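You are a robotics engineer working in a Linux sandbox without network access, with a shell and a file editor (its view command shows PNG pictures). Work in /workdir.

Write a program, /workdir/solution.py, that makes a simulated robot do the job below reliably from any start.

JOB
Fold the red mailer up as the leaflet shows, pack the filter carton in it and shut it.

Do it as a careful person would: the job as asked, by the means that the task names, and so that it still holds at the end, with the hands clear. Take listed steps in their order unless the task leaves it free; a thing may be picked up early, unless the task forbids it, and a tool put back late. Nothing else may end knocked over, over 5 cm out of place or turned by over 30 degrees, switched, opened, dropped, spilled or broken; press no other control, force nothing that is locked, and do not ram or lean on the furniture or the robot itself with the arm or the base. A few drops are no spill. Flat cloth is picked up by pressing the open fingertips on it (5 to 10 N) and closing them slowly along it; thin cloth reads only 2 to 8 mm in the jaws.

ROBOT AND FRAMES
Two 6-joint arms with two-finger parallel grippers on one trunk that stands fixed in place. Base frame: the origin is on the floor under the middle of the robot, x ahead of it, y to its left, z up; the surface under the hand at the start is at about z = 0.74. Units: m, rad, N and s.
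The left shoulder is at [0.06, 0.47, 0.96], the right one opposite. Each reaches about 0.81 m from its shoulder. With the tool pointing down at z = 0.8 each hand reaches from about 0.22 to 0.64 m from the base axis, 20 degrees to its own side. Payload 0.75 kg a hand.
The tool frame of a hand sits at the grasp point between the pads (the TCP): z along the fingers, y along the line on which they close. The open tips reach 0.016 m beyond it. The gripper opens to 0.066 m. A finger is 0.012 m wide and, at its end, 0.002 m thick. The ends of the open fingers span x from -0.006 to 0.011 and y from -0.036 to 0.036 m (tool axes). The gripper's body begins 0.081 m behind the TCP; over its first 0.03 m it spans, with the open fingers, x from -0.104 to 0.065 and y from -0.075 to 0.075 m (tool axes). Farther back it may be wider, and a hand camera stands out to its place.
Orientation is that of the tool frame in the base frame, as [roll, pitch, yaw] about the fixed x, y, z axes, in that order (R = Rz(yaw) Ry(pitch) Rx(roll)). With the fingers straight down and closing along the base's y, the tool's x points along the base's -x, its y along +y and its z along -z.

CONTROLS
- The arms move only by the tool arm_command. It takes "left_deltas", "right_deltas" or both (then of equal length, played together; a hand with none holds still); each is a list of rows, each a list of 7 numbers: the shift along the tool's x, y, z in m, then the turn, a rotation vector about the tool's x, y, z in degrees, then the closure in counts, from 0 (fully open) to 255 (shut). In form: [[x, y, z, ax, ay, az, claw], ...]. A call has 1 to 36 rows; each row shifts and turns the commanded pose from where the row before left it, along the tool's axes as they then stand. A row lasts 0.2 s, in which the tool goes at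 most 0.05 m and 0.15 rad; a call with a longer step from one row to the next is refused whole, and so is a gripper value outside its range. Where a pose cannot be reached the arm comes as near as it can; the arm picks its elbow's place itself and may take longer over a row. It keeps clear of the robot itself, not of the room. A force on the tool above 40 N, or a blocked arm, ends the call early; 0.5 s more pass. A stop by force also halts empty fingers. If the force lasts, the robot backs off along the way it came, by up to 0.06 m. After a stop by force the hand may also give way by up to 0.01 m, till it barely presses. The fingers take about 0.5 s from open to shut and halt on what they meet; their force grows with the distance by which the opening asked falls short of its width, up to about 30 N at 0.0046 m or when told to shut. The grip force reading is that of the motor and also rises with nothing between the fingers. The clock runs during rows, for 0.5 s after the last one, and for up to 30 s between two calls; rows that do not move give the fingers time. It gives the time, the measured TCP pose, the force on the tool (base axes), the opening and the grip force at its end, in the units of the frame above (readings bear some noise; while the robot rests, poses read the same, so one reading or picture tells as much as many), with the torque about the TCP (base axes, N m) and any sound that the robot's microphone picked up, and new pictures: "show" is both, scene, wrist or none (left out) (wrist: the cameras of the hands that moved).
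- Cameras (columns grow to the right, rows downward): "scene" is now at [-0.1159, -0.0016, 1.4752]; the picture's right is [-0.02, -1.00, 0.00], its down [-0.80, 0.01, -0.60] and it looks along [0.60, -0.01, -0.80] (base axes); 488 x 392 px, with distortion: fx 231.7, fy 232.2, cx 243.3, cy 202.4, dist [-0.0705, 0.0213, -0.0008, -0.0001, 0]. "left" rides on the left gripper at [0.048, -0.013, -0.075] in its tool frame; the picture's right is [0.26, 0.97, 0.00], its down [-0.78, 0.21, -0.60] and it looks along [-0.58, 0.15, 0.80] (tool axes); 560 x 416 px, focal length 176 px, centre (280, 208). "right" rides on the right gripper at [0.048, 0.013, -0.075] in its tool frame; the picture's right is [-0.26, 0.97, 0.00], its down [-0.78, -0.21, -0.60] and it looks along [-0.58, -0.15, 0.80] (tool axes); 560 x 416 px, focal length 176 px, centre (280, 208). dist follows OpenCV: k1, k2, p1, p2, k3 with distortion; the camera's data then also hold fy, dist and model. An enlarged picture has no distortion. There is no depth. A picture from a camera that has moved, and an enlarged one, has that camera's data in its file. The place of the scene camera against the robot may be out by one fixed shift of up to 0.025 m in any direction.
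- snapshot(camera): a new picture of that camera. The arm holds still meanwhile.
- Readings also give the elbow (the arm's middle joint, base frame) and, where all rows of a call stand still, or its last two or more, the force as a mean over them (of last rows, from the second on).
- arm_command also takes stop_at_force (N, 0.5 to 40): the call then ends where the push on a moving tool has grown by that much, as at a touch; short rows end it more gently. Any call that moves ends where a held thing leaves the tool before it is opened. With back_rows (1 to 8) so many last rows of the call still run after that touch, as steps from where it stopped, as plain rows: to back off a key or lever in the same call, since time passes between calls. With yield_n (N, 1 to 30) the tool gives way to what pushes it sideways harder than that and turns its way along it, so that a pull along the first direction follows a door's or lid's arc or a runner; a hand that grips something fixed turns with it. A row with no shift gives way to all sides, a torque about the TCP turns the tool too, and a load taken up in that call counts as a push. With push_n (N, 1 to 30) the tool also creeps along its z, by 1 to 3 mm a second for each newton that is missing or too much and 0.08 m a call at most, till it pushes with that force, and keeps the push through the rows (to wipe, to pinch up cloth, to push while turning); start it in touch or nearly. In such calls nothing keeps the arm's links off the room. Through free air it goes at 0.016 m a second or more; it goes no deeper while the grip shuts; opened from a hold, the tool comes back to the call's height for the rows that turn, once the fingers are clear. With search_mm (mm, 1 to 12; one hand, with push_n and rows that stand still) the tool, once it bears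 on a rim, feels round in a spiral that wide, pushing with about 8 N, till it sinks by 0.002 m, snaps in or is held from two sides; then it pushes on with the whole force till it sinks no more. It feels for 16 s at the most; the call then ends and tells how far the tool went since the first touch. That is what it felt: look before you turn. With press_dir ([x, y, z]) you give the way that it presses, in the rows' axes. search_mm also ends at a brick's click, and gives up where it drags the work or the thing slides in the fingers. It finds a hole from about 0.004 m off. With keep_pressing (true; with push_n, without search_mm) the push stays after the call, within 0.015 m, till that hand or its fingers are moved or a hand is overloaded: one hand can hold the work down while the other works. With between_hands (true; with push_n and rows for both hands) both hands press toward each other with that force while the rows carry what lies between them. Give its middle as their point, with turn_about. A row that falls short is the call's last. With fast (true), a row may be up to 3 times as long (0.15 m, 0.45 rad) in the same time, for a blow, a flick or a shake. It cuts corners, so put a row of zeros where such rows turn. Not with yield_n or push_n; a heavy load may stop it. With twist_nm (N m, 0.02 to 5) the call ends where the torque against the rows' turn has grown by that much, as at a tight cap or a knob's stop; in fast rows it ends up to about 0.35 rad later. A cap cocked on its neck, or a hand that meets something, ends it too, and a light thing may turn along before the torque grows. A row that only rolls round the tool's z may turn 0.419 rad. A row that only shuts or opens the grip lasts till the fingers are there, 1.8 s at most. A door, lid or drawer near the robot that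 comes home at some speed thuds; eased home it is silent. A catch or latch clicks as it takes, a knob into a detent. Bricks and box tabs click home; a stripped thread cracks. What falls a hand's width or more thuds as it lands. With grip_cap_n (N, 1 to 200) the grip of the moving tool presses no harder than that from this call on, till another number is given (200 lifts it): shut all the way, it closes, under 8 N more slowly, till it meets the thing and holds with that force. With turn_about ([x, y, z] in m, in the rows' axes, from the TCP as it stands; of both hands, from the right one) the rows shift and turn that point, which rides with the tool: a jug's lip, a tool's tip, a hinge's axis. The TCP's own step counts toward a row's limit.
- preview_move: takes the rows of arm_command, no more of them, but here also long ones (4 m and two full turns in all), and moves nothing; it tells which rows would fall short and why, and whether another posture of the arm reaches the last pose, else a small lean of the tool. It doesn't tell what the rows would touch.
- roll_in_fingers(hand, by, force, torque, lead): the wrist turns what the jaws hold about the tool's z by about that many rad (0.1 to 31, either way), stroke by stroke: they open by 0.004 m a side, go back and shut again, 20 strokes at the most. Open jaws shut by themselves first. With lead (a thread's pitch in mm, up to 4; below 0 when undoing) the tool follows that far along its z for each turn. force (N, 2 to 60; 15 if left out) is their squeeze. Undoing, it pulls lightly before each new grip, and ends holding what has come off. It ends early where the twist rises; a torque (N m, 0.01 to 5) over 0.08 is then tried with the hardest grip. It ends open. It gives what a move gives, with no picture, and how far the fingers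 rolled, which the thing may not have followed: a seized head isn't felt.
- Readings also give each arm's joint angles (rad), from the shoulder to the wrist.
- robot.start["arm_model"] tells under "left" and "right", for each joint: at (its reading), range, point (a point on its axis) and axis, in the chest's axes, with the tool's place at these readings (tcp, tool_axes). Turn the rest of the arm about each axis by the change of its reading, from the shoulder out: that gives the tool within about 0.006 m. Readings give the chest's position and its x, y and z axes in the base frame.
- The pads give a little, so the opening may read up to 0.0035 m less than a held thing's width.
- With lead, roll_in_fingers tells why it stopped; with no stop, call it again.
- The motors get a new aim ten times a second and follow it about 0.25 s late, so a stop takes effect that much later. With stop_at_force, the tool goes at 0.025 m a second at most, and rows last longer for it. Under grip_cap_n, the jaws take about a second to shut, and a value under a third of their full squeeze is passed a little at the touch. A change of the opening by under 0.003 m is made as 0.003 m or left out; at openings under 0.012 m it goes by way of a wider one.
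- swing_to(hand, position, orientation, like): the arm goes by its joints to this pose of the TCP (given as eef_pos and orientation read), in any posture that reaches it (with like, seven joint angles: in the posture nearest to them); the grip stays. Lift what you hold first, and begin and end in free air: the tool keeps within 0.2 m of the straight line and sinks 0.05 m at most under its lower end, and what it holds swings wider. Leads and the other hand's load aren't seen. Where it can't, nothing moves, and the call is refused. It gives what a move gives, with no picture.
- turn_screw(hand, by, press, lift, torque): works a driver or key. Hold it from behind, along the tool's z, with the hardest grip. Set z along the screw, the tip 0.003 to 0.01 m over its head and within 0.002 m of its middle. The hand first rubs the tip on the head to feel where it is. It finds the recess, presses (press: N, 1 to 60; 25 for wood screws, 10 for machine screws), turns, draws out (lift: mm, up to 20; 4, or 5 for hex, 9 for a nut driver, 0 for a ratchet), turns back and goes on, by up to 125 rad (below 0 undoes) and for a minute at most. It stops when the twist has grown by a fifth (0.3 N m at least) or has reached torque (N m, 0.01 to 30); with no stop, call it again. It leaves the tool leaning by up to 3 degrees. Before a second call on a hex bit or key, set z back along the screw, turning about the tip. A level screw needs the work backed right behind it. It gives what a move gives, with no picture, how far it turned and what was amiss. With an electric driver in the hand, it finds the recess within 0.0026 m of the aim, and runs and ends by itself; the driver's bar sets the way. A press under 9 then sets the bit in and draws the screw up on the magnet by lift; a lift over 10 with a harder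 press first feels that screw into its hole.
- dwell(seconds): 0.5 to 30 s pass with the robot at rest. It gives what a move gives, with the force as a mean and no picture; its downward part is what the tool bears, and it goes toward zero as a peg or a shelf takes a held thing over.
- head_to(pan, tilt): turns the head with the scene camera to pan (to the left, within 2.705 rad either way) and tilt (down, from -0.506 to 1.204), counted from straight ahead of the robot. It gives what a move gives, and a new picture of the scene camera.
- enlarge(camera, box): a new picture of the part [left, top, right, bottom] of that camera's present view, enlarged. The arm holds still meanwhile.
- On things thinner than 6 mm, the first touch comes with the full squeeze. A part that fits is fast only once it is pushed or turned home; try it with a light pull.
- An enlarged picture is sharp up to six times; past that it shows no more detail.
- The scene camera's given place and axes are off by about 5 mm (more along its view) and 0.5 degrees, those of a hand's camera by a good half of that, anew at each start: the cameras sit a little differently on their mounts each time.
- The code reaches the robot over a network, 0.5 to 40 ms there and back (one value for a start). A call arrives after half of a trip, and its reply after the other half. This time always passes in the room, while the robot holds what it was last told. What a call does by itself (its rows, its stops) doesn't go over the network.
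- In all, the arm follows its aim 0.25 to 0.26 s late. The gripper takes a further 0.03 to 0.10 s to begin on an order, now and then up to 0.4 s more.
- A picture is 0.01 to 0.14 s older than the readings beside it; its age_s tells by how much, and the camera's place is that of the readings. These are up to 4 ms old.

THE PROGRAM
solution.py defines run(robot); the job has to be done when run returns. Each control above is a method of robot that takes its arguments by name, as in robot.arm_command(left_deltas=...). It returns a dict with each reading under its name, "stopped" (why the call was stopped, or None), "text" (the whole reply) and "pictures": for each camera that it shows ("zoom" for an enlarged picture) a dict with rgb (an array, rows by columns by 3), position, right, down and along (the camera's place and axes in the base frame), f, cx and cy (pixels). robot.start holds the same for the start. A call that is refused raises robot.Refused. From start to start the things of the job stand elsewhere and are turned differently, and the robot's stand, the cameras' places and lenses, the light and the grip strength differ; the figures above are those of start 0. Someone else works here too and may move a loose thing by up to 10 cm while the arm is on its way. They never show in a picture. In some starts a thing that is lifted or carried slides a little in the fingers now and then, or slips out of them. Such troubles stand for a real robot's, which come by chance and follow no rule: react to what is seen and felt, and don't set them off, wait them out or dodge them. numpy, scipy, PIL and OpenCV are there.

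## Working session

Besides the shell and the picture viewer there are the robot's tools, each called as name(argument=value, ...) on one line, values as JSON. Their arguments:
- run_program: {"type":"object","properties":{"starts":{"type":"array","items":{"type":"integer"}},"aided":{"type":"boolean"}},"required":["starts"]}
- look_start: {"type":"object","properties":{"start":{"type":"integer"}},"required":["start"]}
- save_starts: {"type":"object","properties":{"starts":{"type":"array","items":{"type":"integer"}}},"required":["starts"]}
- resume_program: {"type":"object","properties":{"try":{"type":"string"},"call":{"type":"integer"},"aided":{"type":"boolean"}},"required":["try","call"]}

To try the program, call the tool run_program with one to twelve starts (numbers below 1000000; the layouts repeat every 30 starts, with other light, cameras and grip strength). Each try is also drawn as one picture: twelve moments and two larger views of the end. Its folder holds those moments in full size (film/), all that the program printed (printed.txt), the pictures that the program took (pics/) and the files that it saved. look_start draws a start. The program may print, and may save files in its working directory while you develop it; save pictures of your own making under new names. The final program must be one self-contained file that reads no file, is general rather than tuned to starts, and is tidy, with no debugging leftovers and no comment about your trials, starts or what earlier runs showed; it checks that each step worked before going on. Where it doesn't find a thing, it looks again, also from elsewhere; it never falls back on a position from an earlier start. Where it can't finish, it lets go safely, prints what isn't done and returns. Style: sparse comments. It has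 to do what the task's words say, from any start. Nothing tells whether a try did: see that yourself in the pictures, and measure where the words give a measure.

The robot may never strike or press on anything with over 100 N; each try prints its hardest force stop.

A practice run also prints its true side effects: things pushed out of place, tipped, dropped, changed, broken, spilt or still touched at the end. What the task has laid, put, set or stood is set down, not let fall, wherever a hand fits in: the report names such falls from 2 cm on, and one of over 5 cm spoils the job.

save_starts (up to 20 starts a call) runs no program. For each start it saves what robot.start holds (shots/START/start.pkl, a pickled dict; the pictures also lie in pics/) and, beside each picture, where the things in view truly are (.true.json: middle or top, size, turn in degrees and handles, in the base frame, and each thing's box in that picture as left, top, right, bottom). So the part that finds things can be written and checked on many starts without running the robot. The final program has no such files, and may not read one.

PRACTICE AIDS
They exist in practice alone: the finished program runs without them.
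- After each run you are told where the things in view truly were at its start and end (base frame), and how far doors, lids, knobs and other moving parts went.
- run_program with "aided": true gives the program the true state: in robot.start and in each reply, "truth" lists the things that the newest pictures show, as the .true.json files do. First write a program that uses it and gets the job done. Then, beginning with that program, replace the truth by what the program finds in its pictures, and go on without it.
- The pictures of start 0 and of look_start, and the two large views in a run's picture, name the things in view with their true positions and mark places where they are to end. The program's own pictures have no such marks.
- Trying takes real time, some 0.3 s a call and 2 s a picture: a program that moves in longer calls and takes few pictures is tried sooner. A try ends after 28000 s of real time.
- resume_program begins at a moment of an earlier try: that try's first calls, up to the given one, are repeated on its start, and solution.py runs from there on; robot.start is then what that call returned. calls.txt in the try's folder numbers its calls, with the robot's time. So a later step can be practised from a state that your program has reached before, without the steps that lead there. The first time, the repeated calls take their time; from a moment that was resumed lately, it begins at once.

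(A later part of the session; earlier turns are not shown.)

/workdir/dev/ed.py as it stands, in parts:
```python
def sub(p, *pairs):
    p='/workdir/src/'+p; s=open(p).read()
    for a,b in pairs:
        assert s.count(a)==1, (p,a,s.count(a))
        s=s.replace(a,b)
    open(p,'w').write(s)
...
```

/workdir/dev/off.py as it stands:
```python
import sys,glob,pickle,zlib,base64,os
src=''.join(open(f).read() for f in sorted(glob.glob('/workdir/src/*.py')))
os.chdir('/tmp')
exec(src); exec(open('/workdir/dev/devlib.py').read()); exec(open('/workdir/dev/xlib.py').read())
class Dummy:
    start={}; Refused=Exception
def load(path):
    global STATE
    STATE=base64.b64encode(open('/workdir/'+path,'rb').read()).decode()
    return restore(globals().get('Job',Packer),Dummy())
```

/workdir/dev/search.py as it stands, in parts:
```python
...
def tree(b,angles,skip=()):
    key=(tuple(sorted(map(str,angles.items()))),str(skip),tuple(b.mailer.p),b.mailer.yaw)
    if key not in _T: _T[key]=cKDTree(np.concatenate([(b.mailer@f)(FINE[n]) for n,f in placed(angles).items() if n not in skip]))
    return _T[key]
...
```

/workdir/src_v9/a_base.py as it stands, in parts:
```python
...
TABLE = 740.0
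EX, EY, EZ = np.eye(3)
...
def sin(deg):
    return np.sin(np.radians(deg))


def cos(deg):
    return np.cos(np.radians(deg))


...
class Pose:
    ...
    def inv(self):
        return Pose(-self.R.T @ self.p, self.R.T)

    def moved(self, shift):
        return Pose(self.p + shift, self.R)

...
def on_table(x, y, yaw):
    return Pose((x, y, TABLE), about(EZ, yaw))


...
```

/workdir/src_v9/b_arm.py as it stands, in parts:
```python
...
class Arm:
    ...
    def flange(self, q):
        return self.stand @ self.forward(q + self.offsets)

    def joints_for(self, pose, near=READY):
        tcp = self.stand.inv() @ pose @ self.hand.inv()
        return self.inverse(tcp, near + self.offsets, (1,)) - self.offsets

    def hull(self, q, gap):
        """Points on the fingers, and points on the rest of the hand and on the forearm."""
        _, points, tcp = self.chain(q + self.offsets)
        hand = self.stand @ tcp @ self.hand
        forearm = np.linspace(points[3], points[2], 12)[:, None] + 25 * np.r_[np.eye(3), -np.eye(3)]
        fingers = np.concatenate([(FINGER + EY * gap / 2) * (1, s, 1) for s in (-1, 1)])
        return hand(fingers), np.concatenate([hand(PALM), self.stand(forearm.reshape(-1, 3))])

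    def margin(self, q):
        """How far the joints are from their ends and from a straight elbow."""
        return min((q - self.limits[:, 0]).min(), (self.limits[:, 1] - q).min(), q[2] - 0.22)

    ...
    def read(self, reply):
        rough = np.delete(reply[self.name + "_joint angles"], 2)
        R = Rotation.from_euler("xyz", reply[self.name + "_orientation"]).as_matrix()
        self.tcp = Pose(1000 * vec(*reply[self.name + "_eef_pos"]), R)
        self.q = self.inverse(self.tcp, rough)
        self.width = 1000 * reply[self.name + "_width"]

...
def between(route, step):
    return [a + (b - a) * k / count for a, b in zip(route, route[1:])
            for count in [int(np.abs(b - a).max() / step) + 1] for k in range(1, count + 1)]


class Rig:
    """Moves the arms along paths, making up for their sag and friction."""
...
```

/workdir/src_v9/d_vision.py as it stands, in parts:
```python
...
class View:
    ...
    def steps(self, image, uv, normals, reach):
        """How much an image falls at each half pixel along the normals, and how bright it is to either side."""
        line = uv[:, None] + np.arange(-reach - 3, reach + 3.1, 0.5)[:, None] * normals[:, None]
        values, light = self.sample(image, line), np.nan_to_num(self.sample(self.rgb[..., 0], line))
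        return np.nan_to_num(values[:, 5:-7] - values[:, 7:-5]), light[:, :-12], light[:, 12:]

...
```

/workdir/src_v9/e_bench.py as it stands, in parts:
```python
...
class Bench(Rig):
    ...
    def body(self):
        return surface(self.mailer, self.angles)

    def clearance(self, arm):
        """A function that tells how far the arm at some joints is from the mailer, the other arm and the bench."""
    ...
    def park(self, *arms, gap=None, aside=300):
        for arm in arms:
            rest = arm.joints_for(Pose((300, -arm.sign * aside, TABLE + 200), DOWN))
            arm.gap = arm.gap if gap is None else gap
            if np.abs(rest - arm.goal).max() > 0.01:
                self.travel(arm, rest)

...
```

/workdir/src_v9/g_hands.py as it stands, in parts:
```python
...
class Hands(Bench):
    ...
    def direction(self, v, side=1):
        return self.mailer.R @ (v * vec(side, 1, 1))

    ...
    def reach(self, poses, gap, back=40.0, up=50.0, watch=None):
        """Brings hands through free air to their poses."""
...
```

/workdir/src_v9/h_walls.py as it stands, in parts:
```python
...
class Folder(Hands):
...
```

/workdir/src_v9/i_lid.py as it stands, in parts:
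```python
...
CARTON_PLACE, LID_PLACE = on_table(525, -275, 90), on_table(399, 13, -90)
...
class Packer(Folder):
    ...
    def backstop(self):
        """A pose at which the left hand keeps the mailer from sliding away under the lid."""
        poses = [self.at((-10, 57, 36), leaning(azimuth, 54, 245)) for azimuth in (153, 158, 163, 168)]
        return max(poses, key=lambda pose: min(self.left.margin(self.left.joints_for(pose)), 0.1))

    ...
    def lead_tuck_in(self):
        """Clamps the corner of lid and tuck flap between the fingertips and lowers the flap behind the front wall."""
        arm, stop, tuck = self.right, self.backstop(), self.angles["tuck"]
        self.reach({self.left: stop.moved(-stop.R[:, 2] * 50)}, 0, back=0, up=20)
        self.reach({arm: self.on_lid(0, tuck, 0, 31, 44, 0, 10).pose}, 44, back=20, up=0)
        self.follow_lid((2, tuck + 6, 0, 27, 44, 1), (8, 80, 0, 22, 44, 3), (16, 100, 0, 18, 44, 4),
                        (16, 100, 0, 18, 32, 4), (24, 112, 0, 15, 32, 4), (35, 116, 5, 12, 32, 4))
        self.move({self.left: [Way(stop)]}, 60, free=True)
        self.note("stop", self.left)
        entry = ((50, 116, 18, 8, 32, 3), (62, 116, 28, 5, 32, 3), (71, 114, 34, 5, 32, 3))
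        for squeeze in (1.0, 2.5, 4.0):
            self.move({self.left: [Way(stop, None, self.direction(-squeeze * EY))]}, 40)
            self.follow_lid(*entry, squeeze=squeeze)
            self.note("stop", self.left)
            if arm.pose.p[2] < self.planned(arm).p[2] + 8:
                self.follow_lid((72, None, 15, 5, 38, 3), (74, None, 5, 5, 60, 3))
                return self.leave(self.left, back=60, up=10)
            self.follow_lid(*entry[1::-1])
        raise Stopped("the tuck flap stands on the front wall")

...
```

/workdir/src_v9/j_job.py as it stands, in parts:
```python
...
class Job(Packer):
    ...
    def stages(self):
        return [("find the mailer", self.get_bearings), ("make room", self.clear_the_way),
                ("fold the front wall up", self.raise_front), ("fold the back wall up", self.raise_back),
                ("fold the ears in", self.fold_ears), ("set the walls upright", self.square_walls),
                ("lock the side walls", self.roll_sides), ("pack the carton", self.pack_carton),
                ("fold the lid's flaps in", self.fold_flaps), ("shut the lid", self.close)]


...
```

```bash
cd /workdir && cat > dev/t136.py <<'E'
exec(open('/workdir/dev/off.py').read())
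DRY=True
cks=sorted(glob.glob('/workdir/runs/06[5-9]*/ck_8.pkl'))[-3:-1]
for ck in cks:
  for dx,dy,dyaw in ((0,0,0),(-8,-12,-4),(15,0,-8),(20,0,-9),(10,-18,-9),(10,18,-9)):
    b=load(ck[9:]); b.mailer=on_table(399+dx,13+dy,-90+dyaw); arm=b.left; arm.gap=0
    m=b.clearance(arm); tree=cKDTree(b.body())
    stop=b.backstop(); q=arm.joints_for(stop)
    lim=np.minimum(q-arm.limits[:,0],arm.limits[:,1]-q)
    z=-b.mailer.R.T@stop.R[:,2]
    out=f"{(dx,dy,dyaw)} az {np.degrees(np.arctan2(z[1],z[0])):.0f} j{lim.argmin()} m{arm.margin(q):.2f} |"
    for off in (0,8,14,20):
        r=[]
        for up in (20,0):
            q=arm.joints_for(stop.moved(-stop.R[:,2]*50+EZ*up+b.direction(EY*off))); P=np.concatenate(arm.hull(q,0)); h=P[:,2]-TABLE
            r.append('m%.2f d%.0f L%.0f'%(arm.margin(q),tree.query(P)[0].min(),np.maximum(605+0.2*h-P[:,0],h-260).min()))
        out+=f" off{off}: "+r[0]+' / '+r[1][:9]+' |'
    print(out)
print(np.round(arm.limits,2).tolist())
E
python3 dev/t136.py
```

```text
(0, 0, 0) az 153 j1 m0.14 | off0: m0.24 d15 L53 / m0.21 d16 | off8: m0.21 d23 L45 / m0.18 d24 | off14: m0.19 d29 L39 / m0.15 d30 | off20: m0.16 d35 L33 / m0.13 d36 |
(-8, -12, -4) az 158 j1 m0.14 | off0: m0.25 d8 L62 / m0.22 d9  | off8: m0.22 d16 L54 / m0.19 d17 | off14: m0.20 d22 L48 / m0.16 d23 | off20: m0.17 d28 L42 / m0.14 d29 |
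(15, 0, -8) az 168 j1 m0.15 | off0: m0.28 d1 L52 / m0.24 d2  | off8: m0.25 d4 L44 / m0.21 d4  | off14: m0.22 d9 L38 / m0.18 d9  | off20: m0.20 d14 L32 / m0.16 d15 |
(20, 0, -9) az 168 j1 m0.11 | off0: m0.24 d1 L45 / m0.20 d2  | off8: m0.21 d4 L37 / m0.17 d4  | off14: m0.18 d9 L31 / m0.15 d9  | off20: m0.16 d14 L25 / m0.12 d15 |
(10, -18, -9) az 168 j1 m0.11 | off0: m0.24 d1 L55 / m0.20 d2  | off8: m0.21 d4 L47 / m0.17 d4  | off14: m0.18 d9 L41 / m0.15 d9  | off20: m0.16 d14 L35 / m0.12 d15 |
(10, 18, -9) az 163 j1 m0.13 | off0: m0.24 d2 L45 / m0.20 d3  | off8: m0.20 d10 L37 / m0.17 d10 | off14: m0.18 d15 L31 / m0.14 d16 | off20: m0.15 d21 L25 / m0.11 d22 |
(0, 0, 0) az 153 j1 m0.18 | off0: m0.26 d15 L53 / m0.25 d16 | off8: m0.24 d23 L45 / m0.22 d24 | off14: m0.22 d29 L39 / m0.20 d30 | off20: m0.20 d35 L33 / m0.18 d36 |
(-8, -12, -4) az 153 j1 m0.13 | off0: m0.22 d15 L52 / m0.19 d16 | off8: m0.19 d23 L44 / m0.16 d24 | off14: m0.17 d29 L38 / m0.13 d30 | off20: m0.14 d35 L32 / m0.10 d36 |
(15, 0, -8) az 163 j1 m0.14 | off0: m0.25 d2 L42 / m0.21 d3  | off8: m0.22 d10 L34 / m0.18 d10 | off14: m0.19 d15 L28 / m0.15 d16 | off20: m0.16 d21 L22 / m0.12 d22 |
(20, 0, -9) az 163 j1 m0.11 | off0: m0.21 d2 L35 / m0.17 d3  | off8: m0.17 d10 L27 / m0.14 d10 | off14: m0.14 d15 L21 / m0.11 d16 | off20: m0.11 d21 L15 / m0.07 d22 |
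(10, -18, -9) az 163 j1 m0.10 | off0: m0.21 d2 L45 / m0.18 d3  | off8: m0.18 d10 L37 / m0.14 d10 | off14: m0.15 d15 L31 / m0.11 d16 | off20: m0.12 d21 L25 / m0.08 d22 |
(10, 18, -9) az 158 j1 m0.12 | off0: m0.20 d8 L32 / m0.16 d9  | off8: m0.17 d16 L24 / m0.13 d17 | off14: m0.13 d22 L18 / m0.10 d23 | off20: m0.10 d28 L12 / m0.06 d29 |
[[-3.05, 3.05], [-1.82, 1.22], [0.03, 3.11], [-3.05, 3.05], [-1.83, 2.2], [-3.05, 3.05]]
```

```bash
cd /workdir && python3 - <<'E'
exec(open('/workdir/dev/ed.py').read())
sub('i_lid.py',("self.reach({self.left: stop.moved(-stop.R[:, 2] * 50)}, 0, back=0, up=20)","self.reach({self.left: stop.moved(self.direction(EY * 14) - stop.R[:, 2] * 50)}, 0, back=0, up=20)"))
E
cat src/h_walls.py; ls dev | tr '\n' ' '; grep -n "==" runs/067_start75/log.txt | cut -c1-70 | head -40
```

```text
# ---------------------------------------------------------------- folding

# Where the mailer has to lie for the hands to get at the front wall, at the back wall and at the rest.
FRONT_PLACE, BACK_PLACE, TRAY_PLACE = on_table(372, -50, 0), on_table(343, -30, -32), on_table(408, 12, -90)


def sprung(peak):
    """The angle by which a crease springs back."""
    return min(peak, 4.6 + 0.46 * peak, 68.0)


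def ear(side, end):
    return ("front ear" if end < 0 else "back ear"), side


def side_chain(side):
    return [(name, side) for name in ("outer", "top", "inner")]


class Folder(Hands):
    def pry(self, arm, crease, azimuth, length, grip, top=39):
        """Bends a flat flap up a little: one finger stands behind its crease, the other clamps its edge."""
        out, crease = heading(azimuth), vec(*crease, 0)

        def pose(point, tilt, across):
            return self.at(point - across * (out * cos(tilt) + EZ * sin(tilt)), leaning(azimuth, -tilt, 0))

        def outer(distance, z, tilt):
            return pose(crease + out * distance + EZ * z, tilt, gap / 2)

        gap, down = min(65.0, length + 9), -EZ * (grip + 3)
        self.reach({arm: outer(length + 6, 10, -8)}, gap)
        self.move({arm: [Way(outer(length + 6, 1, -8)), Way(outer(length + 6, 1, -8), None, -2 * EZ),
                         Way(outer(length - 1, 1, -8), None, self.direction(-2 * out - 2 * EZ)),
                         Way(outer(length - 1, 1, -2.4), None, down)]}, 25)
        self.note("pressed", arm)
        self.move({arm: [Way(outer(length - 1, 1, -2.4), 0, down)]}, 20, grip_cap_n=grip)
        self.note("clamped", arm)
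        pivot = crease - out * 3 + EZ * (CARD + 1)
        path = [Way(pose(pivot, angle - 3, -length / 2 - 2), 0, down) for angle in np.linspace(3, top, 14)]
        self.move({arm: path[:1]}, 40)
        self.move({arm: path[1:]}, 40)
        self.note("pried", arm)
        last = path[-1].pose
        loose = last.moved(EZ * 3)
        self.move({arm: [Way(last, 0), Way(loose, gap), Way(loose), Way(loose),
                         Way(loose.moved(-last.R[:, 2] * 25 + self.direction(out * 3)))]}, 60)
        self.move({arm: [Way(Pose(last.p + EZ * 70, path[0].pose.R))]}, 120, free=True, grip_cap_n=200)

    def arc(self, side, x, angle, R, radius=46.0, force=0.06):
        """Closed fingers behind the front (-1) or the back wall (1) as it stands at an angle."""
        out = EY * side
        along, normal = out * cos(angle) + EZ * sin(angle), out * sin(angle) - EZ * cos(angle)
        slope = np.degrees(np.arctan2(-R[2, 2], -side * R[1, 2])) + 22
        face = along if angle > slope else out * cos(slope) + EZ * sin(slope)
        corner = vec(x, side * HALF_Y, CARD / 2) + along * WALL - face * (WALL - radius) + normal * CARD / 2
        tip = corner + 2 * R[:, 1] * np.sign(R[:, 1] @ normal) + abs(R[:, 0] @ normal) * 4 * normal
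        return Way(self.at(tip, R), 0, self.mailer.R @ normal * -force * sprung(angle) * 46 / radius)

    def set_crease(self, arm, arc, start, peak, wait=13):
        """Folds a flap past its place, waits for the crease to take, and lets it spring back."""
        self.move({arm: [arc(angle) for angle in np.linspace(start, peak - 12, 16)]}, 60)
        self.move({arm: [arc(angle) for angle in np.linspace(peak - 9, peak, 4)]}, 30)
        self.note("peak", arm)
        self.take(self.robot.dwell(seconds=wait))
        self.note("dwelt", arm)
        self.move({arm: [Way(arc(angle).pose) for angle in np.linspace(peak, 70, 8)]}, 90)
        self.note("released", arm)

    def fold_front(self, peak):
        self.press({self.left: self.at((-35, 25, CARD + 2), leaning(90, 30, 90))}, 60, 14)
        R = leaning(-85, 35, 0)
        self.reach({self.right: self.at((-35, -116, 4), R)}, 0)
        self.move({self.right: [Way(self.at((-35, -102, 3), R))]}, 40)
        self.set_crease(self.right, lambda angle: self.arc(-1, -35, angle, R), 15, peak)
        self.angles["front"] = 85.0
        self.leave(self.left, self.right)

    def hold_side_wall(self):
        self.press({self.right: self.at((131, -15, CARD + 1), leaning(-12, 36, -90))}, 0, 16)

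    def lift_lid(self, peak=76):
        """Raises the lid on the flat of one open finger under the tuck flap, which bends the back wall's crease."""
        def way(point, lean):
            R = leaning(90, lean, 0)
            return Way(self.at(point + OPEN / 2 * R[:, 1] * np.sign(R[2, 1]), R))

        def arc(angle, radius=36):
            give = min(angle, 20)
            bent = {"back": angle, "lid": self.angles["lid"] + 0.55 * give, "tuck": self.angles["tuck"] + 0.15 * give}
            point = placed(bent)["tuck"]((-20, 204.3 + radius + angle / 40, -CARD / 2))
            return way(point, np.interp(angle, (0, 20), (55, 68)))

        self.hold_side_wall()
        start = self.angles["back"]
        under = placed(self.angles)["tuck"]((-20, 204.3 + 36, 0)) * (1, 1, 0) + 3 * EZ
        self.reach({self.left: way(under + (0, 22, 2), 55).pose}, OPEN)
        self.move({self.left: [way(under, 55)]}, 40)
        self.note("under", self.left)
        self.move({self.left: [arc(angle) for angle in np.linspace(start + 2, peak, 16)]}, 70)
        self.note("lifted", self.left)
        self.move({self.left: [arc(angle) for angle in np.linspace(peak, 26, 7)] + [arc(26, 70)]}, 110)
        self.note("lowered", self.left)
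        self.angles["back"] = 34.0
        self.leave(self.left, self.right, back=30, up=30)

    def fold_back(self, peak):
        def way(x, y, z, lean):
            return Way(self.at((x, y, z), leaning(90, lean, 0)))

        self.hold_side_wall()
        self.reach({self.left: way(-20, 215, 58, 70).pose}, 0, back=45, up=0)
        under_lid = [way(-15, 160, 58, 72), way(-10, 130, 68, 78), way(-2, 100, 68, 78), way(10, 80, 62, 72)]
        self.move({self.left: under_lid}, 60)
        self.note("in", self.left)

        def arc(angle):
            return self.arc(1, 20, angle, leaning(90, np.interp(angle, (70, 150), (68, 48)), 0), 64)

        self.set_crease(self.left, arc, 80, peak)
        self.angles["back"] = 83.0
        self.leave(self.left, self.right, back=70, up=20)

    def hold_floor(self, side):
        """The hand of one side presses the floor down."""
        self.press({self.arm_at(side): self.at((25, -16, CARD + 1), leaning(0, 18, -90), side)}, 0, 12, back=70, up=10)

    def fold_ear(self, side, end, peak, radius=31.0, height=28.0):
        """Sweeps the front (-1) or the back ear (1) of one side in."""
        arm = self.arm_at(side)
        wall = self.angles["front" if end < 0 else "back"]
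        hinge = vec(85, end * (HALF_Y + height * cos(wall)), height)

        def arc(angle):
            azimuth = np.interp(angle, (0, 140), (10, -22) if end > 0 else (-5, 0))
            R = leaning(azimuth, np.interp(angle, (0, 140), (45, 52 if end > 0 else 47)), azimuth - 90)
            along, normal = vec(cos(angle), -end * sin(angle), 0), vec(sin(angle), end * cos(angle), 0)
            tip = hinge + along * radius + normal * (CARD / 2 + 5 * abs(R[:, 0] @ normal) + 2 * abs(R[:, 1] @ normal))
            return Way(self.at(tip, R, side), 0, self.direction(-0.025 * sprung(max(angle, 0)) * normal, side))

        self.reach({arm: arc(-25).pose}, 0, back=40, up=0)
        self.note("at ear", arm)
        self.set_crease(arm, arc, -10, peak)
        self.angles[ear(side, end)] = 85.0
        self.leave(arm, back=50, up=0)

    def straighten(self, side, end):
        """Pushes the front (-1) or the back wall (1) upright, till its ears stand on the floor."""
        arm, R = self.arm_at(side), leaning(0, 46, -70)
        stroke = ((100, 112, 100), (100, 48, 100)) if end > 0 else ((70, -84, 38), (70, -58, 38))
        away, home = (self.at(point, R, side) for point in stroke)
        self.reach({arm: away}, 0, back=50, up=0)
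        self.move({arm: [Way(home, None, self.direction(-end * EY))]}, 40)
        self.note("upright", arm)
        self.move({arm: [Way(away)]}, 90)
        self.leave(arm, back=50, up=0)

    def check_raised(self, side):
        view = self.zoom(*self.framing(self.body()))
        chains = [dict(zip(side_chain(side), angles)) for angles in ((0, 0, 0), (10, 6, 5), (13, 8, 7), (16, 10, 8))]
        scores = [fit_mailer(view, self.mailer, {**self.angles, **chain}, side_chain(side), (5, 3)).score
                  for chain in chains]
        self.note("raised %s" % np.round(scores))
        if scores[0] == max(scores):
            raise Stopped("the side wall is not on the finger")

    def roll_side(self, side, y=-17.0):
        """Raises an outer wall, rolls the inner wall over it and presses its tab home."""
        arm, holder = self.arm_at(side), self.arm_at(-side)

        def way(outer, top, inner, lean, gap, radius=37.0, force=0.0):
            frame = placed({("outer", 1): outer, ("top", 1): top, ("inner", 1): inner})["inner", 1]
            R = leaning(0, lean, np.interp(outer, (0, 70), (-175, -90)))
            tip = frame((148.2 + radius, y, -CARD / 2 - 1))
            if outer + top + inner < 95:
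                tip = frame((199.3, y, 0)) - 11 * EZ
            return Way(self.at(tip + gap / 2 * R[:, 1], R, side), gap, self.direction(force * frame.R[:, 2], side))

        # The other hand tips the mailer, so that a finger fits under the flat wall.
        grip = self.grasp_front(-side, 50, 30, 25)
        tipped = Pose((-side * HALF_X, 0, 3), about(EY, -6 * side)) @ Pose((side * HALF_X, 0, 0))
        self.move({holder: [Way(self.mailer @ tipped @ grip)]}, 40)
        self.note("lifted", holder)
        R = leaning(0, 40, -175)
        self.reach({arm: self.at((216, y, 13), R, side)}, 0)
        self.move({arm: [Way(self.at((194, y, 13), R, side))]}, 40)
        self.move({arm: [way(14, 4, 3, 40, 0), way(19, 7, 5, 38, 0)],
                   holder: [Way(self.mailer @ grip), Way(self.mailer @ grip, None, -5 * EZ)]}, 30)
        self.note("down", arm)
        self.check_raised(side)
        self.move({arm: [way(*stage) for stage in (
            (26, 10, 8, 34, 0), (40, 11, 10, 30, 0), (55, 11, 10, 24, 0), (70, 11, 10, 20, 0, 40),
            (88, 12, 10, 18, 0, 39, 1), (90, 25, 12, 18, 30, 38, 2), (90, 40, 12, 18, 50, 37, 3),
            (90, 60, 12, 18, 58, 37, 3), (90, 80, 12, 18, 58, 37, 3), (90, 100, 12, 18, 52, 37, 3),
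            (90, 115, 15, 16, 44, 37, 3))]}, 40)
        self.note("over", arm)
        self.release(holder)
        self.park(holder)
        self.move({arm: [way(90, 115, 30, 10, 36, 37, 2)]}, 30)
        self.take(self.robot.dwell(seconds=6))
        self.note("dwelt", arm)
        self.move({arm: [way(90, 100, 55, 2, 28, 37, 2), way(90, 95, 66, -4, 23, 36, 1)]}, 30)
        self.note("rolled", arm)
        seated = self.seat_tab(side, y)
        self.release(arm, 26 if seated else OPEN)
        chain = side_chain(side)
        self.angles.update(zip(chain, (90.0, 82.0, 97.0) if seated else (50.0, 53.0, 44.0)))
        if seated:
            self.angles.update(dict.fromkeys(["front", "back", ear(side, -1), ear(side, 1)], 89.0))
            self.loose = [name for name in self.loose if name not in (*chain[1:], ear(side, -1), ear(side, 1))]

    def seat_tab(self, side, y):
        """Squeezes a double wall shut and strokes it down in a light grip till its tab clicks into the floor."""
        arm = self.arm_at(side)

        def way(x, z, lean, gap, force=0.0):
            return Way(self.at((x, y, z), leaning(0, lean, -90), side), gap, -force * EZ)

        self.sounds = []
        for stage in ((82, 24, -1, 15), (84, 24, 3, 9), (84.5, 24, 0, 0)):
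            self.move({arm: [way(*stage)] * 2}, 30)
            self.note("squeezed", arm)
        if not 6.5 < arm.width < 11.5:
            return False
        for grip in (12, 15, 18):
            self.move({arm: [way(84.5, 24, 0, 13, 3)] * 2}, 30)
            self.note("eased", arm)
            self.move({arm: [way(84.5, 24, 0, 0, 6)] * 6}, 30, grip_cap_n=grip)
            self.note("pinched", arm)
            for z, force in ((23, 12), (21, 16), (18, 19), (15, 21), (12, 22), (10, 25)):
                home = "click" in self.sounds and force > 20
                self.move({arm: [way(84.5, z, 0, 0, force)]}, 20)
                self.note("down %d" % force, arm)
                if home:
                    break
            if "click" in self.sounds:
                return True
            self.move({arm: [way(84.5, 16, 0, 0), way(84.5, 16, 0, 13), way(84.5, 16, 0, 13)]}, 30)
        return False
base0.py cal.py cartonset.pkl cartonset.py ct.py devlib.py dry.py ed.py ends.py exp_fr.py fing.py fr.py fr2.py fr3.py fr4.py fr5.py fr6.py inj.sh kin0.py lg.sh mont.py off.py pic.py poly.py reach.py rect.py s_back.py s_back2.py search.py sweep_carton.py t1.py t132.py t133.py t134.py t135.py t136.py t2.py t3.py vt.py x1.py x2.py x3.py x4.py x40.py x41.py x42.py x43.py x44.py x45.py x46.py x5.py x6.py x_liftroll.py xlib.py 5:== checkpoint 0 at call 27, t=74.1
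8:[29] == to set the carton aside  | d[-0.  0.] -0 z1 t0 
18:== checkpoint 1 at call 44, t=98.7
37:[92] == to fold the front wall up  | d[0.6 0.1] -1 z2 t0 
42:[103] == to fold the front wall up  | d[ 0.9 -0.2] -0 z2 t0 front=1
47:== checkpoint 2 at call 118, t=229.3
49:[118] == to get under the lid  | d[0.6 0.1] -1 z2 t0 
58:[137] == to lift the lid  | d[-0.5 -0.9] -1 z2 t0 front=83
63:[150] == to fold the back wall up  | d[-0.5 -0.5] -1 z2 t0 
69:== checkpoint 3 at call 165, t=355.3
75:[173] == to fold the ears in  | d[ 0.4 -0.7] -0 z1 t0 front=83
85:[195] == to fold the ears in  | d[ 0.3 -0.7] -0 z1 t0 
95:== checkpoint 4 at call 217, t=532.8
97:[217] == to set the walls upright  | d[ 0.3 -0.3] -0 z1 t0 
101:== checkpoint 5 at call 235, t=579.5
103:[235] == to lock the side walls  | d[ 0.2 -0.4] -1 z1 t0 front=83
124:[267] == to lock the side walls  | d[0.5 0.3] -1 z1 t0 Linner=95
147:== checkpoint 6 at call 298, t=711.8
150:[299] == to pack the carton  | d[0.2 0.1] -1 z1 t0 
166:== checkpoint 7 at call 318, t=743.7
168:[318] == to fold the lid's flaps in  | d[0.5 0.1] -0 z1 t0 
178:[341] == to fold the lid's flaps in  | d[ 0.  -0.3] -0 z1 t0 
183:== checkpoint 8 at call 357, t=884.4
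185:[357] == to shut the lid  | d[-0.2  0. ] -0 z1 t0 
206:== checkpoint 9 at call 387, t=953.9
```

```bash
cd /workdir && cat > dev/audit.py <<'E'
import sys,inspect
exec(open('/workdir/dev/off.py').read())
from multiprocessing import Pool
from collections import defaultdict
DRY=True
def trial(a):
    ck,seed=a; rng=np.random.default_rng(seed)
    b=load(ck); cls=type(b); out=[]
    def who():
        st=[(f.function,f.lineno) for f in inspect.stack(0) if f.filename=='<string>' and f.function not in ('travel','play','swing','move','achieve','reach','press','trial','who')]
        return '%s:%d<%s'%(*st[0],st[1][0] if len(st)>1 else '')
    def play(self,steps,free,lead=False,**o):
        for arm,p in steps.items():
            out.append(('m',who()+' '+arm.name[0],min(arm.margin(q) for q,_,_ in p),b.tag))
            q,gap,push=p[-1]; arm.goal=arm.q=q; arm.gap=gap; arm.push=push; arm.width=49 if self.carrying or 'carton' in who() else 9
        self.sounds=['click']
    swing0=Rig.swing
    def swing(self,arm,route,**o):
        other=self.other(arm); path=between([arm.goal,*route],0.04)
        H=[np.concatenate(arm.hull(q,arm.gap)) for q in path]
        for kind,P in (('box',self.body()),('arm',np.concatenate(other.hull(other.goal,other.gap)))):
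            tree=cKDTree(P); d=[tree.query(h,distance_upper_bound=40)[0].min() for h in H]
            out.append((kind,who()+' '+arm.name[0],min(min(d),40),b.tag+' start %.0f end %.0f'%(min(d[0],40),min(d[-1],40))))
        return swing0(self,arm,route,**o)
    def bring(self,goal,within):
        r=within*rng.uniform(0.5,1); t=rng.uniform(0,360); y=within/2.4*rng.choice([-1,1])*rng.uniform(0.4,1)
        self.mailer=on_table(goal.p[0]+r*cos(t),goal.p[1]+r*sin(t),goal.yaw+y); self.tag='%s (%.0f,%.0f,%.0f)'%(ck[9:16],r*cos(t),r*sin(t),y)
        self.park(*self.arms)
    class R:
        Refused=Exception; truth={}; n=0
        def dwell(s,**k): return None
    b.robot=R(); b.tag=''; b.packed=False
    cls.play=play; cls.swing=swing; cls.bring=bring; cls.take=lambda s,r:None
    cls.watch_carton=cls.watch_mailer=cls.find_carton=lambda s:None; cls.note=lambda *a:None
    cls.look=lambda s,*a:None; cls.check_raised=lambda s,side:None
    cls.carton_at_mailer=lambda s:(s.packed,[])
    def pack(s): Packer.pack(s); s.packed=True
    def straighten(s,side,end): Folder.straighten(s,side,end); s.angles['back' if end>0 else 'front']=85.
    def ears(s): 
        Job.fold_ears0(s); s.angles.update(back=rng.uniform(62,79),front=rng.uniform(70,85))
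    if not hasattr(Job,'fold_ears0'): Job.fold_ears0=Job.fold_ears
    cls.pack=pack; cls.straighten=straighten; cls.fold_ears=ears; b.carton=CARTON_PLACE
    try:
        for name,go in b.stages()[2:]: go()
    except Failure as e: out.append(('fail',str(e),0,b.tag))
    return out
if __name__=='__main__':
    cks=[c[9:] for c in sorted(glob.glob('/workdir/runs/067*/ck_1.pkl'))]
    n=int(sys.argv[1])
    with Pool() as p: R=p.map(trial,[(cks[k%len(cks)],k) for k in range(n)],1)
    T=defaultdict(list)
    for out in R:
        for kind,w,v,tag in out: T[kind,w].append((v,tag))
    for (kind,w),vs in sorted(T.items()):
        vs.sort(); lim=dict(m=0.07,box=9,arm=15,fail=1)[kind]
        if vs[0][0]<lim: print(kind,w,'min %.2f'%vs[0][0],'median %.2f'%vs[len(vs)//2][0],'n<lim %d/%d'%(sum(v<lim for v,_ in vs),len(vs)),vs[0][1])
E
time python3 dev/audit.py 4
```

```text
box park:875<roll_sides l min 0.65 median 1.88 n<lim 4/4 start61 (-8,7,4) start 2 end 40
box park:875<roll_sides r min 1.23 median 1.32 n<lim 4/4 start63 (8,-5,2) start 2 end 40
real	0m6.458s
user	0m12.340s
sys	0m0.144s
```

```bash
cd /workdir && time python3 dev/audit.py 150
```

```text
box park:875<roll_sides l min 0.29 median 1.41 n<lim 150/150 start61 (2,-9,4) start 2 end 40
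box park:875<roll_sides r min 0.24 median 1.18 n<lim 150/150 start72 (2,11,4) start 2 end 40
box park:875<square_walls r min 8.76 median 11.69 n<lim 2/150 start76 (-8,-2,-5) start 9 end 40
m fold_back:1299<<lambda> l min 0.06 median 0.24 n<lim 2/300 start72 (6,0,-4)
m fold_back:1301<<lambda> l min 0.07 median 0.19 n<lim 2/150 start72 (6,0,-4)
m leave:1098<fold_back l min 0.06 median 0.20 n<lim 2/150 start72 (6,0,-4)
m leave:1098<shut_lid r min 0.05 median 0.42 n<lim 1/150 start75 (1,17,-8)
m set_crease:1254<fold_back l min 0.06 median 0.20 n<lim 2/150 start72 (6,0,-4)
real	3m36.207s
user	7m4.595s
sys	0m1.717s
```

```bash
cd /workdir && cat > dev/t137.py <<'E'
exec(open('/workdir/dev/audit.py').read().split("if __name__")[0])
s0=Rig.swing
def sw(self,arm,route,**o):
    if any(f.function=='roll_sides' for f in inspect.stack(0)) and not any(f.function in('roll_side','bring') for f in inspect.stack(0)):
        P=self.body(); tree=cKDTree(P); B=self.mailer.inv(); print(arm.name,len(route))
        for q in [arm.goal]+between([arm.goal,*route],0.03)[:8]:
            H=np.concatenate(arm.hull(q,arm.gap)); d,i=tree.query(H); k=d.argmin(); hand=arm.flange(q)@arm.hand
            print('  d%.0f'%d[k],'tip',B(hand.p),'hand pt',hand.inv()(H[k]),'box pt',B(P[i[k]]))
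    return s0(self,arm,route,**o)
Rig.swing=sw
trial(('runs/067_start75/ck_1.pkl',3))
E
python3 dev/t137.py; for f in runs/067*/log.txt; do sed -n '/stage 6/,/stage 7/p' $f | grep -E "SEEN" | cut -c1-50 | awk '{printf "%s ", $0}' | sed 's/\[[0-9]*\] t[0-9]* SEEN//g; s/h0[^[]*//g'; sed -n '/stage 5/,/stage 6/p' $f | grep SEEN | tail -1 | cut -c11-42; echo; done
```

```text
left 1
  d3 tip [-84.5 -17.   75. ] hand pt [  62.   25. -116.] box pt [-60.8  46.2 193.7]
  d3 tip [-86.7 -16.9  77.2] hand pt [  62.   25. -116.] box pt [-66.5  46.4 192.7]
  d3 tip [-88.9 -16.8  79.3] hand pt [  62.    25.  -104.3] box pt [-66.6  48.9 182.4]
  d2 tip [-91.2 -16.8  81.4] hand pt [  62.    25.  -104.3] box pt [-71.   48.2 185.2]
  d5 tip [-93.4 -16.8  83.5] hand pt [ 62.   25.  -92.7] box pt [-72.4  50.2 176.7]
  d9 tip [-95.7 -16.7  85.6] hand pt [ 62.   25.  -92.7] box pt [-72.4  50.2 176.7]
  d14 tip [-97.9 -16.8  87.7] hand pt [ 62.  25. -81.] box pt [-72.4  51.5 171.1]
  d18 tip [-100.2  -16.8   89.8] hand pt [ 62.  25. -81.] box pt [-72.4  51.5 171.1]
  d21 tip [-102.5  -16.9   91.8] hand pt [  22.   75. -107.] box pt [-37.6  44.9 199.4]
right 1
  d3 tip [ 84.5 -17.   75. ] hand pt [  62.  -25. -116.] box pt [ 60.8  46.2 193.7]
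  d3 tip [ 86.6 -17.1  77.1] hand pt [  62.  -25. -116.] box pt [ 60.8  46.2 193.7]
  d3 tip [ 88.7 -17.2  79.2] hand pt [  62.  -25. -116.] box pt [ 66.5  46.4 192.7]
  d2 tip [ 90.9 -17.4  81.3] hand pt [  62.   -25.  -104.3] box pt [ 71.   48.2 185.2]
  d5 tip [ 93.  -17.5  83.3] hand pt [ 62.  -25.  -92.7] box pt [ 72.4  50.2 176.7]
  d9 tip [ 95.2 -17.7  85.4] hand pt [ 62.  -25.  -92.7] box pt [ 72.4  50.2 176.7]
  d13 tip [ 97.3 -17.9  87.4] hand pt [ 62.  -25.  -92.7] box pt [ 72.4  50.2 176.7]
  d17 tip [ 99.5 -18.2  89.4] hand pt [ 62. -25. -81.] box pt [ 72.4  51.5 171.1]
  d21 tip [101.7 -18.4  91.4] hand pt [ 62. -25. -81.] box pt [ 72.4  51.5 171.1]
 [407.2  13.9] -90 [405.7  14.7] -90  SEEN [407.   12.8] -90 h0.89 fr

 [406.2  12.9] -90 [408.2  13.3] -90  SEEN [408.3  12.6] -90 h0.90 fr

 [408.4  13.5] -91 [410.3  12.6] -90  SEEN [409.4  12.6] -90 h0.93 fr

 [403.8  12.8] -90 [409.   12.8] -91  SEEN [406.4  11. ] -90 h0.95 fr

 [406.6  10.5] -90 [408.9   9.4] -91  SEEN [407.5  10. ] -91 h0.91 fr

 [407.6  12.7] -90 [408.2  11.5] -90  SEEN [408.6  12.1] -90 h0.93 fr

 [409.2  13.6] -90 [409.   13.6] -90  SEEN [409.6  11.7] -90 h0.89 fr

 [408.4  11.4] -90 [410.4  10.3] -90  SEEN [406.4  11.6] -90 h0.86 fr

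 [405.   13.1] -89 [403.9  13.1] -89  SEEN [407.3  13.3] -89 h0.90 fr

 [408.4  14.6] -90 [410.4  12.7] -91  SEEN [409.1  14.4] -90 h0.91 fr

 [406.3  10.6] -91 [407.4   9.4] -91  SEEN [408.9   9.4] -91 h0.94 fr

 [406.7  12.3] -91 [408.   11.8] -91  SEEN [408.8  11.5] -90 h0.92 fr
```

```bash
cd /workdir && diff -r src src_v9; ls; cmp solution.py clean_v9.py && echo same
```

```text
diff -r src/i_lid.py src_v9/i_lid.py
219c219
<         self.reach({self.left: stop.moved(self.direction(EY * 14) - stop.R[:, 2] * 50)}, 0, back=0, up=20)
---
>         self.reach({self.left: stop.moved(-stop.R[:, 2] * 50)}, 0, back=0, up=20)
build.py
clean_v4.py
clean_v6.py
clean_v7.py
clean_v8.py
clean_v9.py
dev
geo.py
pics
runs
shots
solution.py
src
src_v1
src_v2
src_v3
src_v4
src_v5
src_v6
src_v7
src_v8
src_v9
start0
x.sh
same
```

```bash
cd /workdir && python3 build.py && awk 'length>120' solution.py; cp solution.py clean_v10.py; rm -rf src_v10; cp -r src src_v10; diff solution.py clean_v9.py; wc solution.py; python3 -c "import ast;ast.parse(open('solution.py').read())"; sed -n 195,260p src/i_lid.py
```

```text
1600c1600
<         self.reach({self.left: stop.moved(self.direction(EY * 14) - stop.R[:, 2] * 50)}, 0, back=0, up=20)
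---
>         self.reach({self.left: stop.moved(-stop.R[:, 2] * 50)}, 0, back=0, up=20)
 1764 10336 84528 solution.py
        """A pose at which the left hand keeps the mailer from sliding away under the lid."""
        poses = [self.at((-10, 57, 36), leaning(azimuth, 54, 245)) for azimuth in (153, 158, 163, 168)]
        return max(poses, key=lambda pose: min(self.left.margin(self.left.joints_for(pose)), 0.1))

    def on_lid(self, lid, tuck, ahead, aside, gap, force, off=0.0):
        """One fingertip on the tuck flap and the other on the lid, or without a tuck angle only the latter."""
        across = vec(0, cos(ahead), sin(ahead))
        frames = placed({**self.angles, "lid": lid, "tuck": tuck or 0})
        if tuck:
            middle = frames["tuck"]((0, 204.3 + 32.5, -CARD / 2)) + across * gap / 2
        else:
            middle = frames["lid"]((0, 204.3 - 31, -CARD / 2)) - across * gap / 2
        middle += vec(0, -sin(ahead), cos(ahead)) * (off + 5 * sin(aside))
        return Way(self.at(middle, about(EX, ahead) @ leaning(0, aside, 180)), gap, -force * EZ)

    def follow_lid(self, *stages, squeeze=0.0):
        for stage in stages:
            way = self.on_lid(*stage)
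            self.move({self.right: [way._replace(push=way.push + self.direction(squeeze * EY))]}, 40)
            self.note("lid %s" % (stage,), self.right)

    def lead_tuck_in(self):
        """Clamps the corner of lid and tuck flap between the fingertips and lowers the flap behind the front wall."""
        arm, stop, tuck = self.right, self.backstop(), self.angles["tuck"]
        self.reach({self.left: stop.moved(self.direction(EY * 14) - stop.R[:, 2] * 50)}, 0, back=0, up=20)
        self.reach({arm: self.on_lid(0, tuck, 0, 31, 44, 0, 10).pose}, 44, back=20, up=0)
        self.follow_lid((2, tuck + 6, 0, 27, 44, 1), (8, 80, 0, 22, 44, 3), (16, 100, 0, 18, 44, 4),
                        (16, 100, 0, 18, 32, 4), (24, 112, 0, 15, 32, 4), (35, 116, 5, 12, 32, 4))
        self.move({self.left: [Way(stop)]}, 60, free=True)
        self.note("stop", self.left)
        entry = ((50, 116, 18, 8, 32, 3), (62, 116, 28, 5, 32, 3), (71, 114, 34, 5, 32, 3))
        for squeeze in (1.0, 2.5, 4.0):
            self.move({self.left: [Way(stop, None, self.direction(-squeeze * EY))]}, 40)
            self.follow_lid(*entry, squeeze=squeeze)
            self.note("stop", self.left)
            if arm.pose.p[2] < self.planned(arm).p[2] + 8:
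                self.follow_lid((72, None, 15, 5, 38, 3), (74, None, 5, 5, 60, 3))
                return self.leave(self.left, back=60, up=10)
            self.follow_lid(*entry[1::-1])
        raise Stopped("the tuck flap stands on the front wall")

    def shut_lid(self):
        if self.angles["lid"] < 25:
            self.lead_tuck_in()
        elif self.angles["lid"] > 72:
            self.reach({self.right: self.on_lid(self.angles["lid"], None, 0, 5, 60, 0, 8).pose}, 60)
        else:
            raise Failure("the lid has sprung open again")
        self.follow_lid((82, None, 2, 5, 60, 3), (93, None, 0, 5, 60, 7))
        self.take(self.robot.dwell(seconds=15))
        self.note("dwelt", self.right)
        self.follow_lid((92, None, 0, 5, 60, 0), (90, None, 0, 5, 60, 0, 25))
        self.angles.update(lid=91.0, tuck=88.0)
        self.leave(self.right)
```

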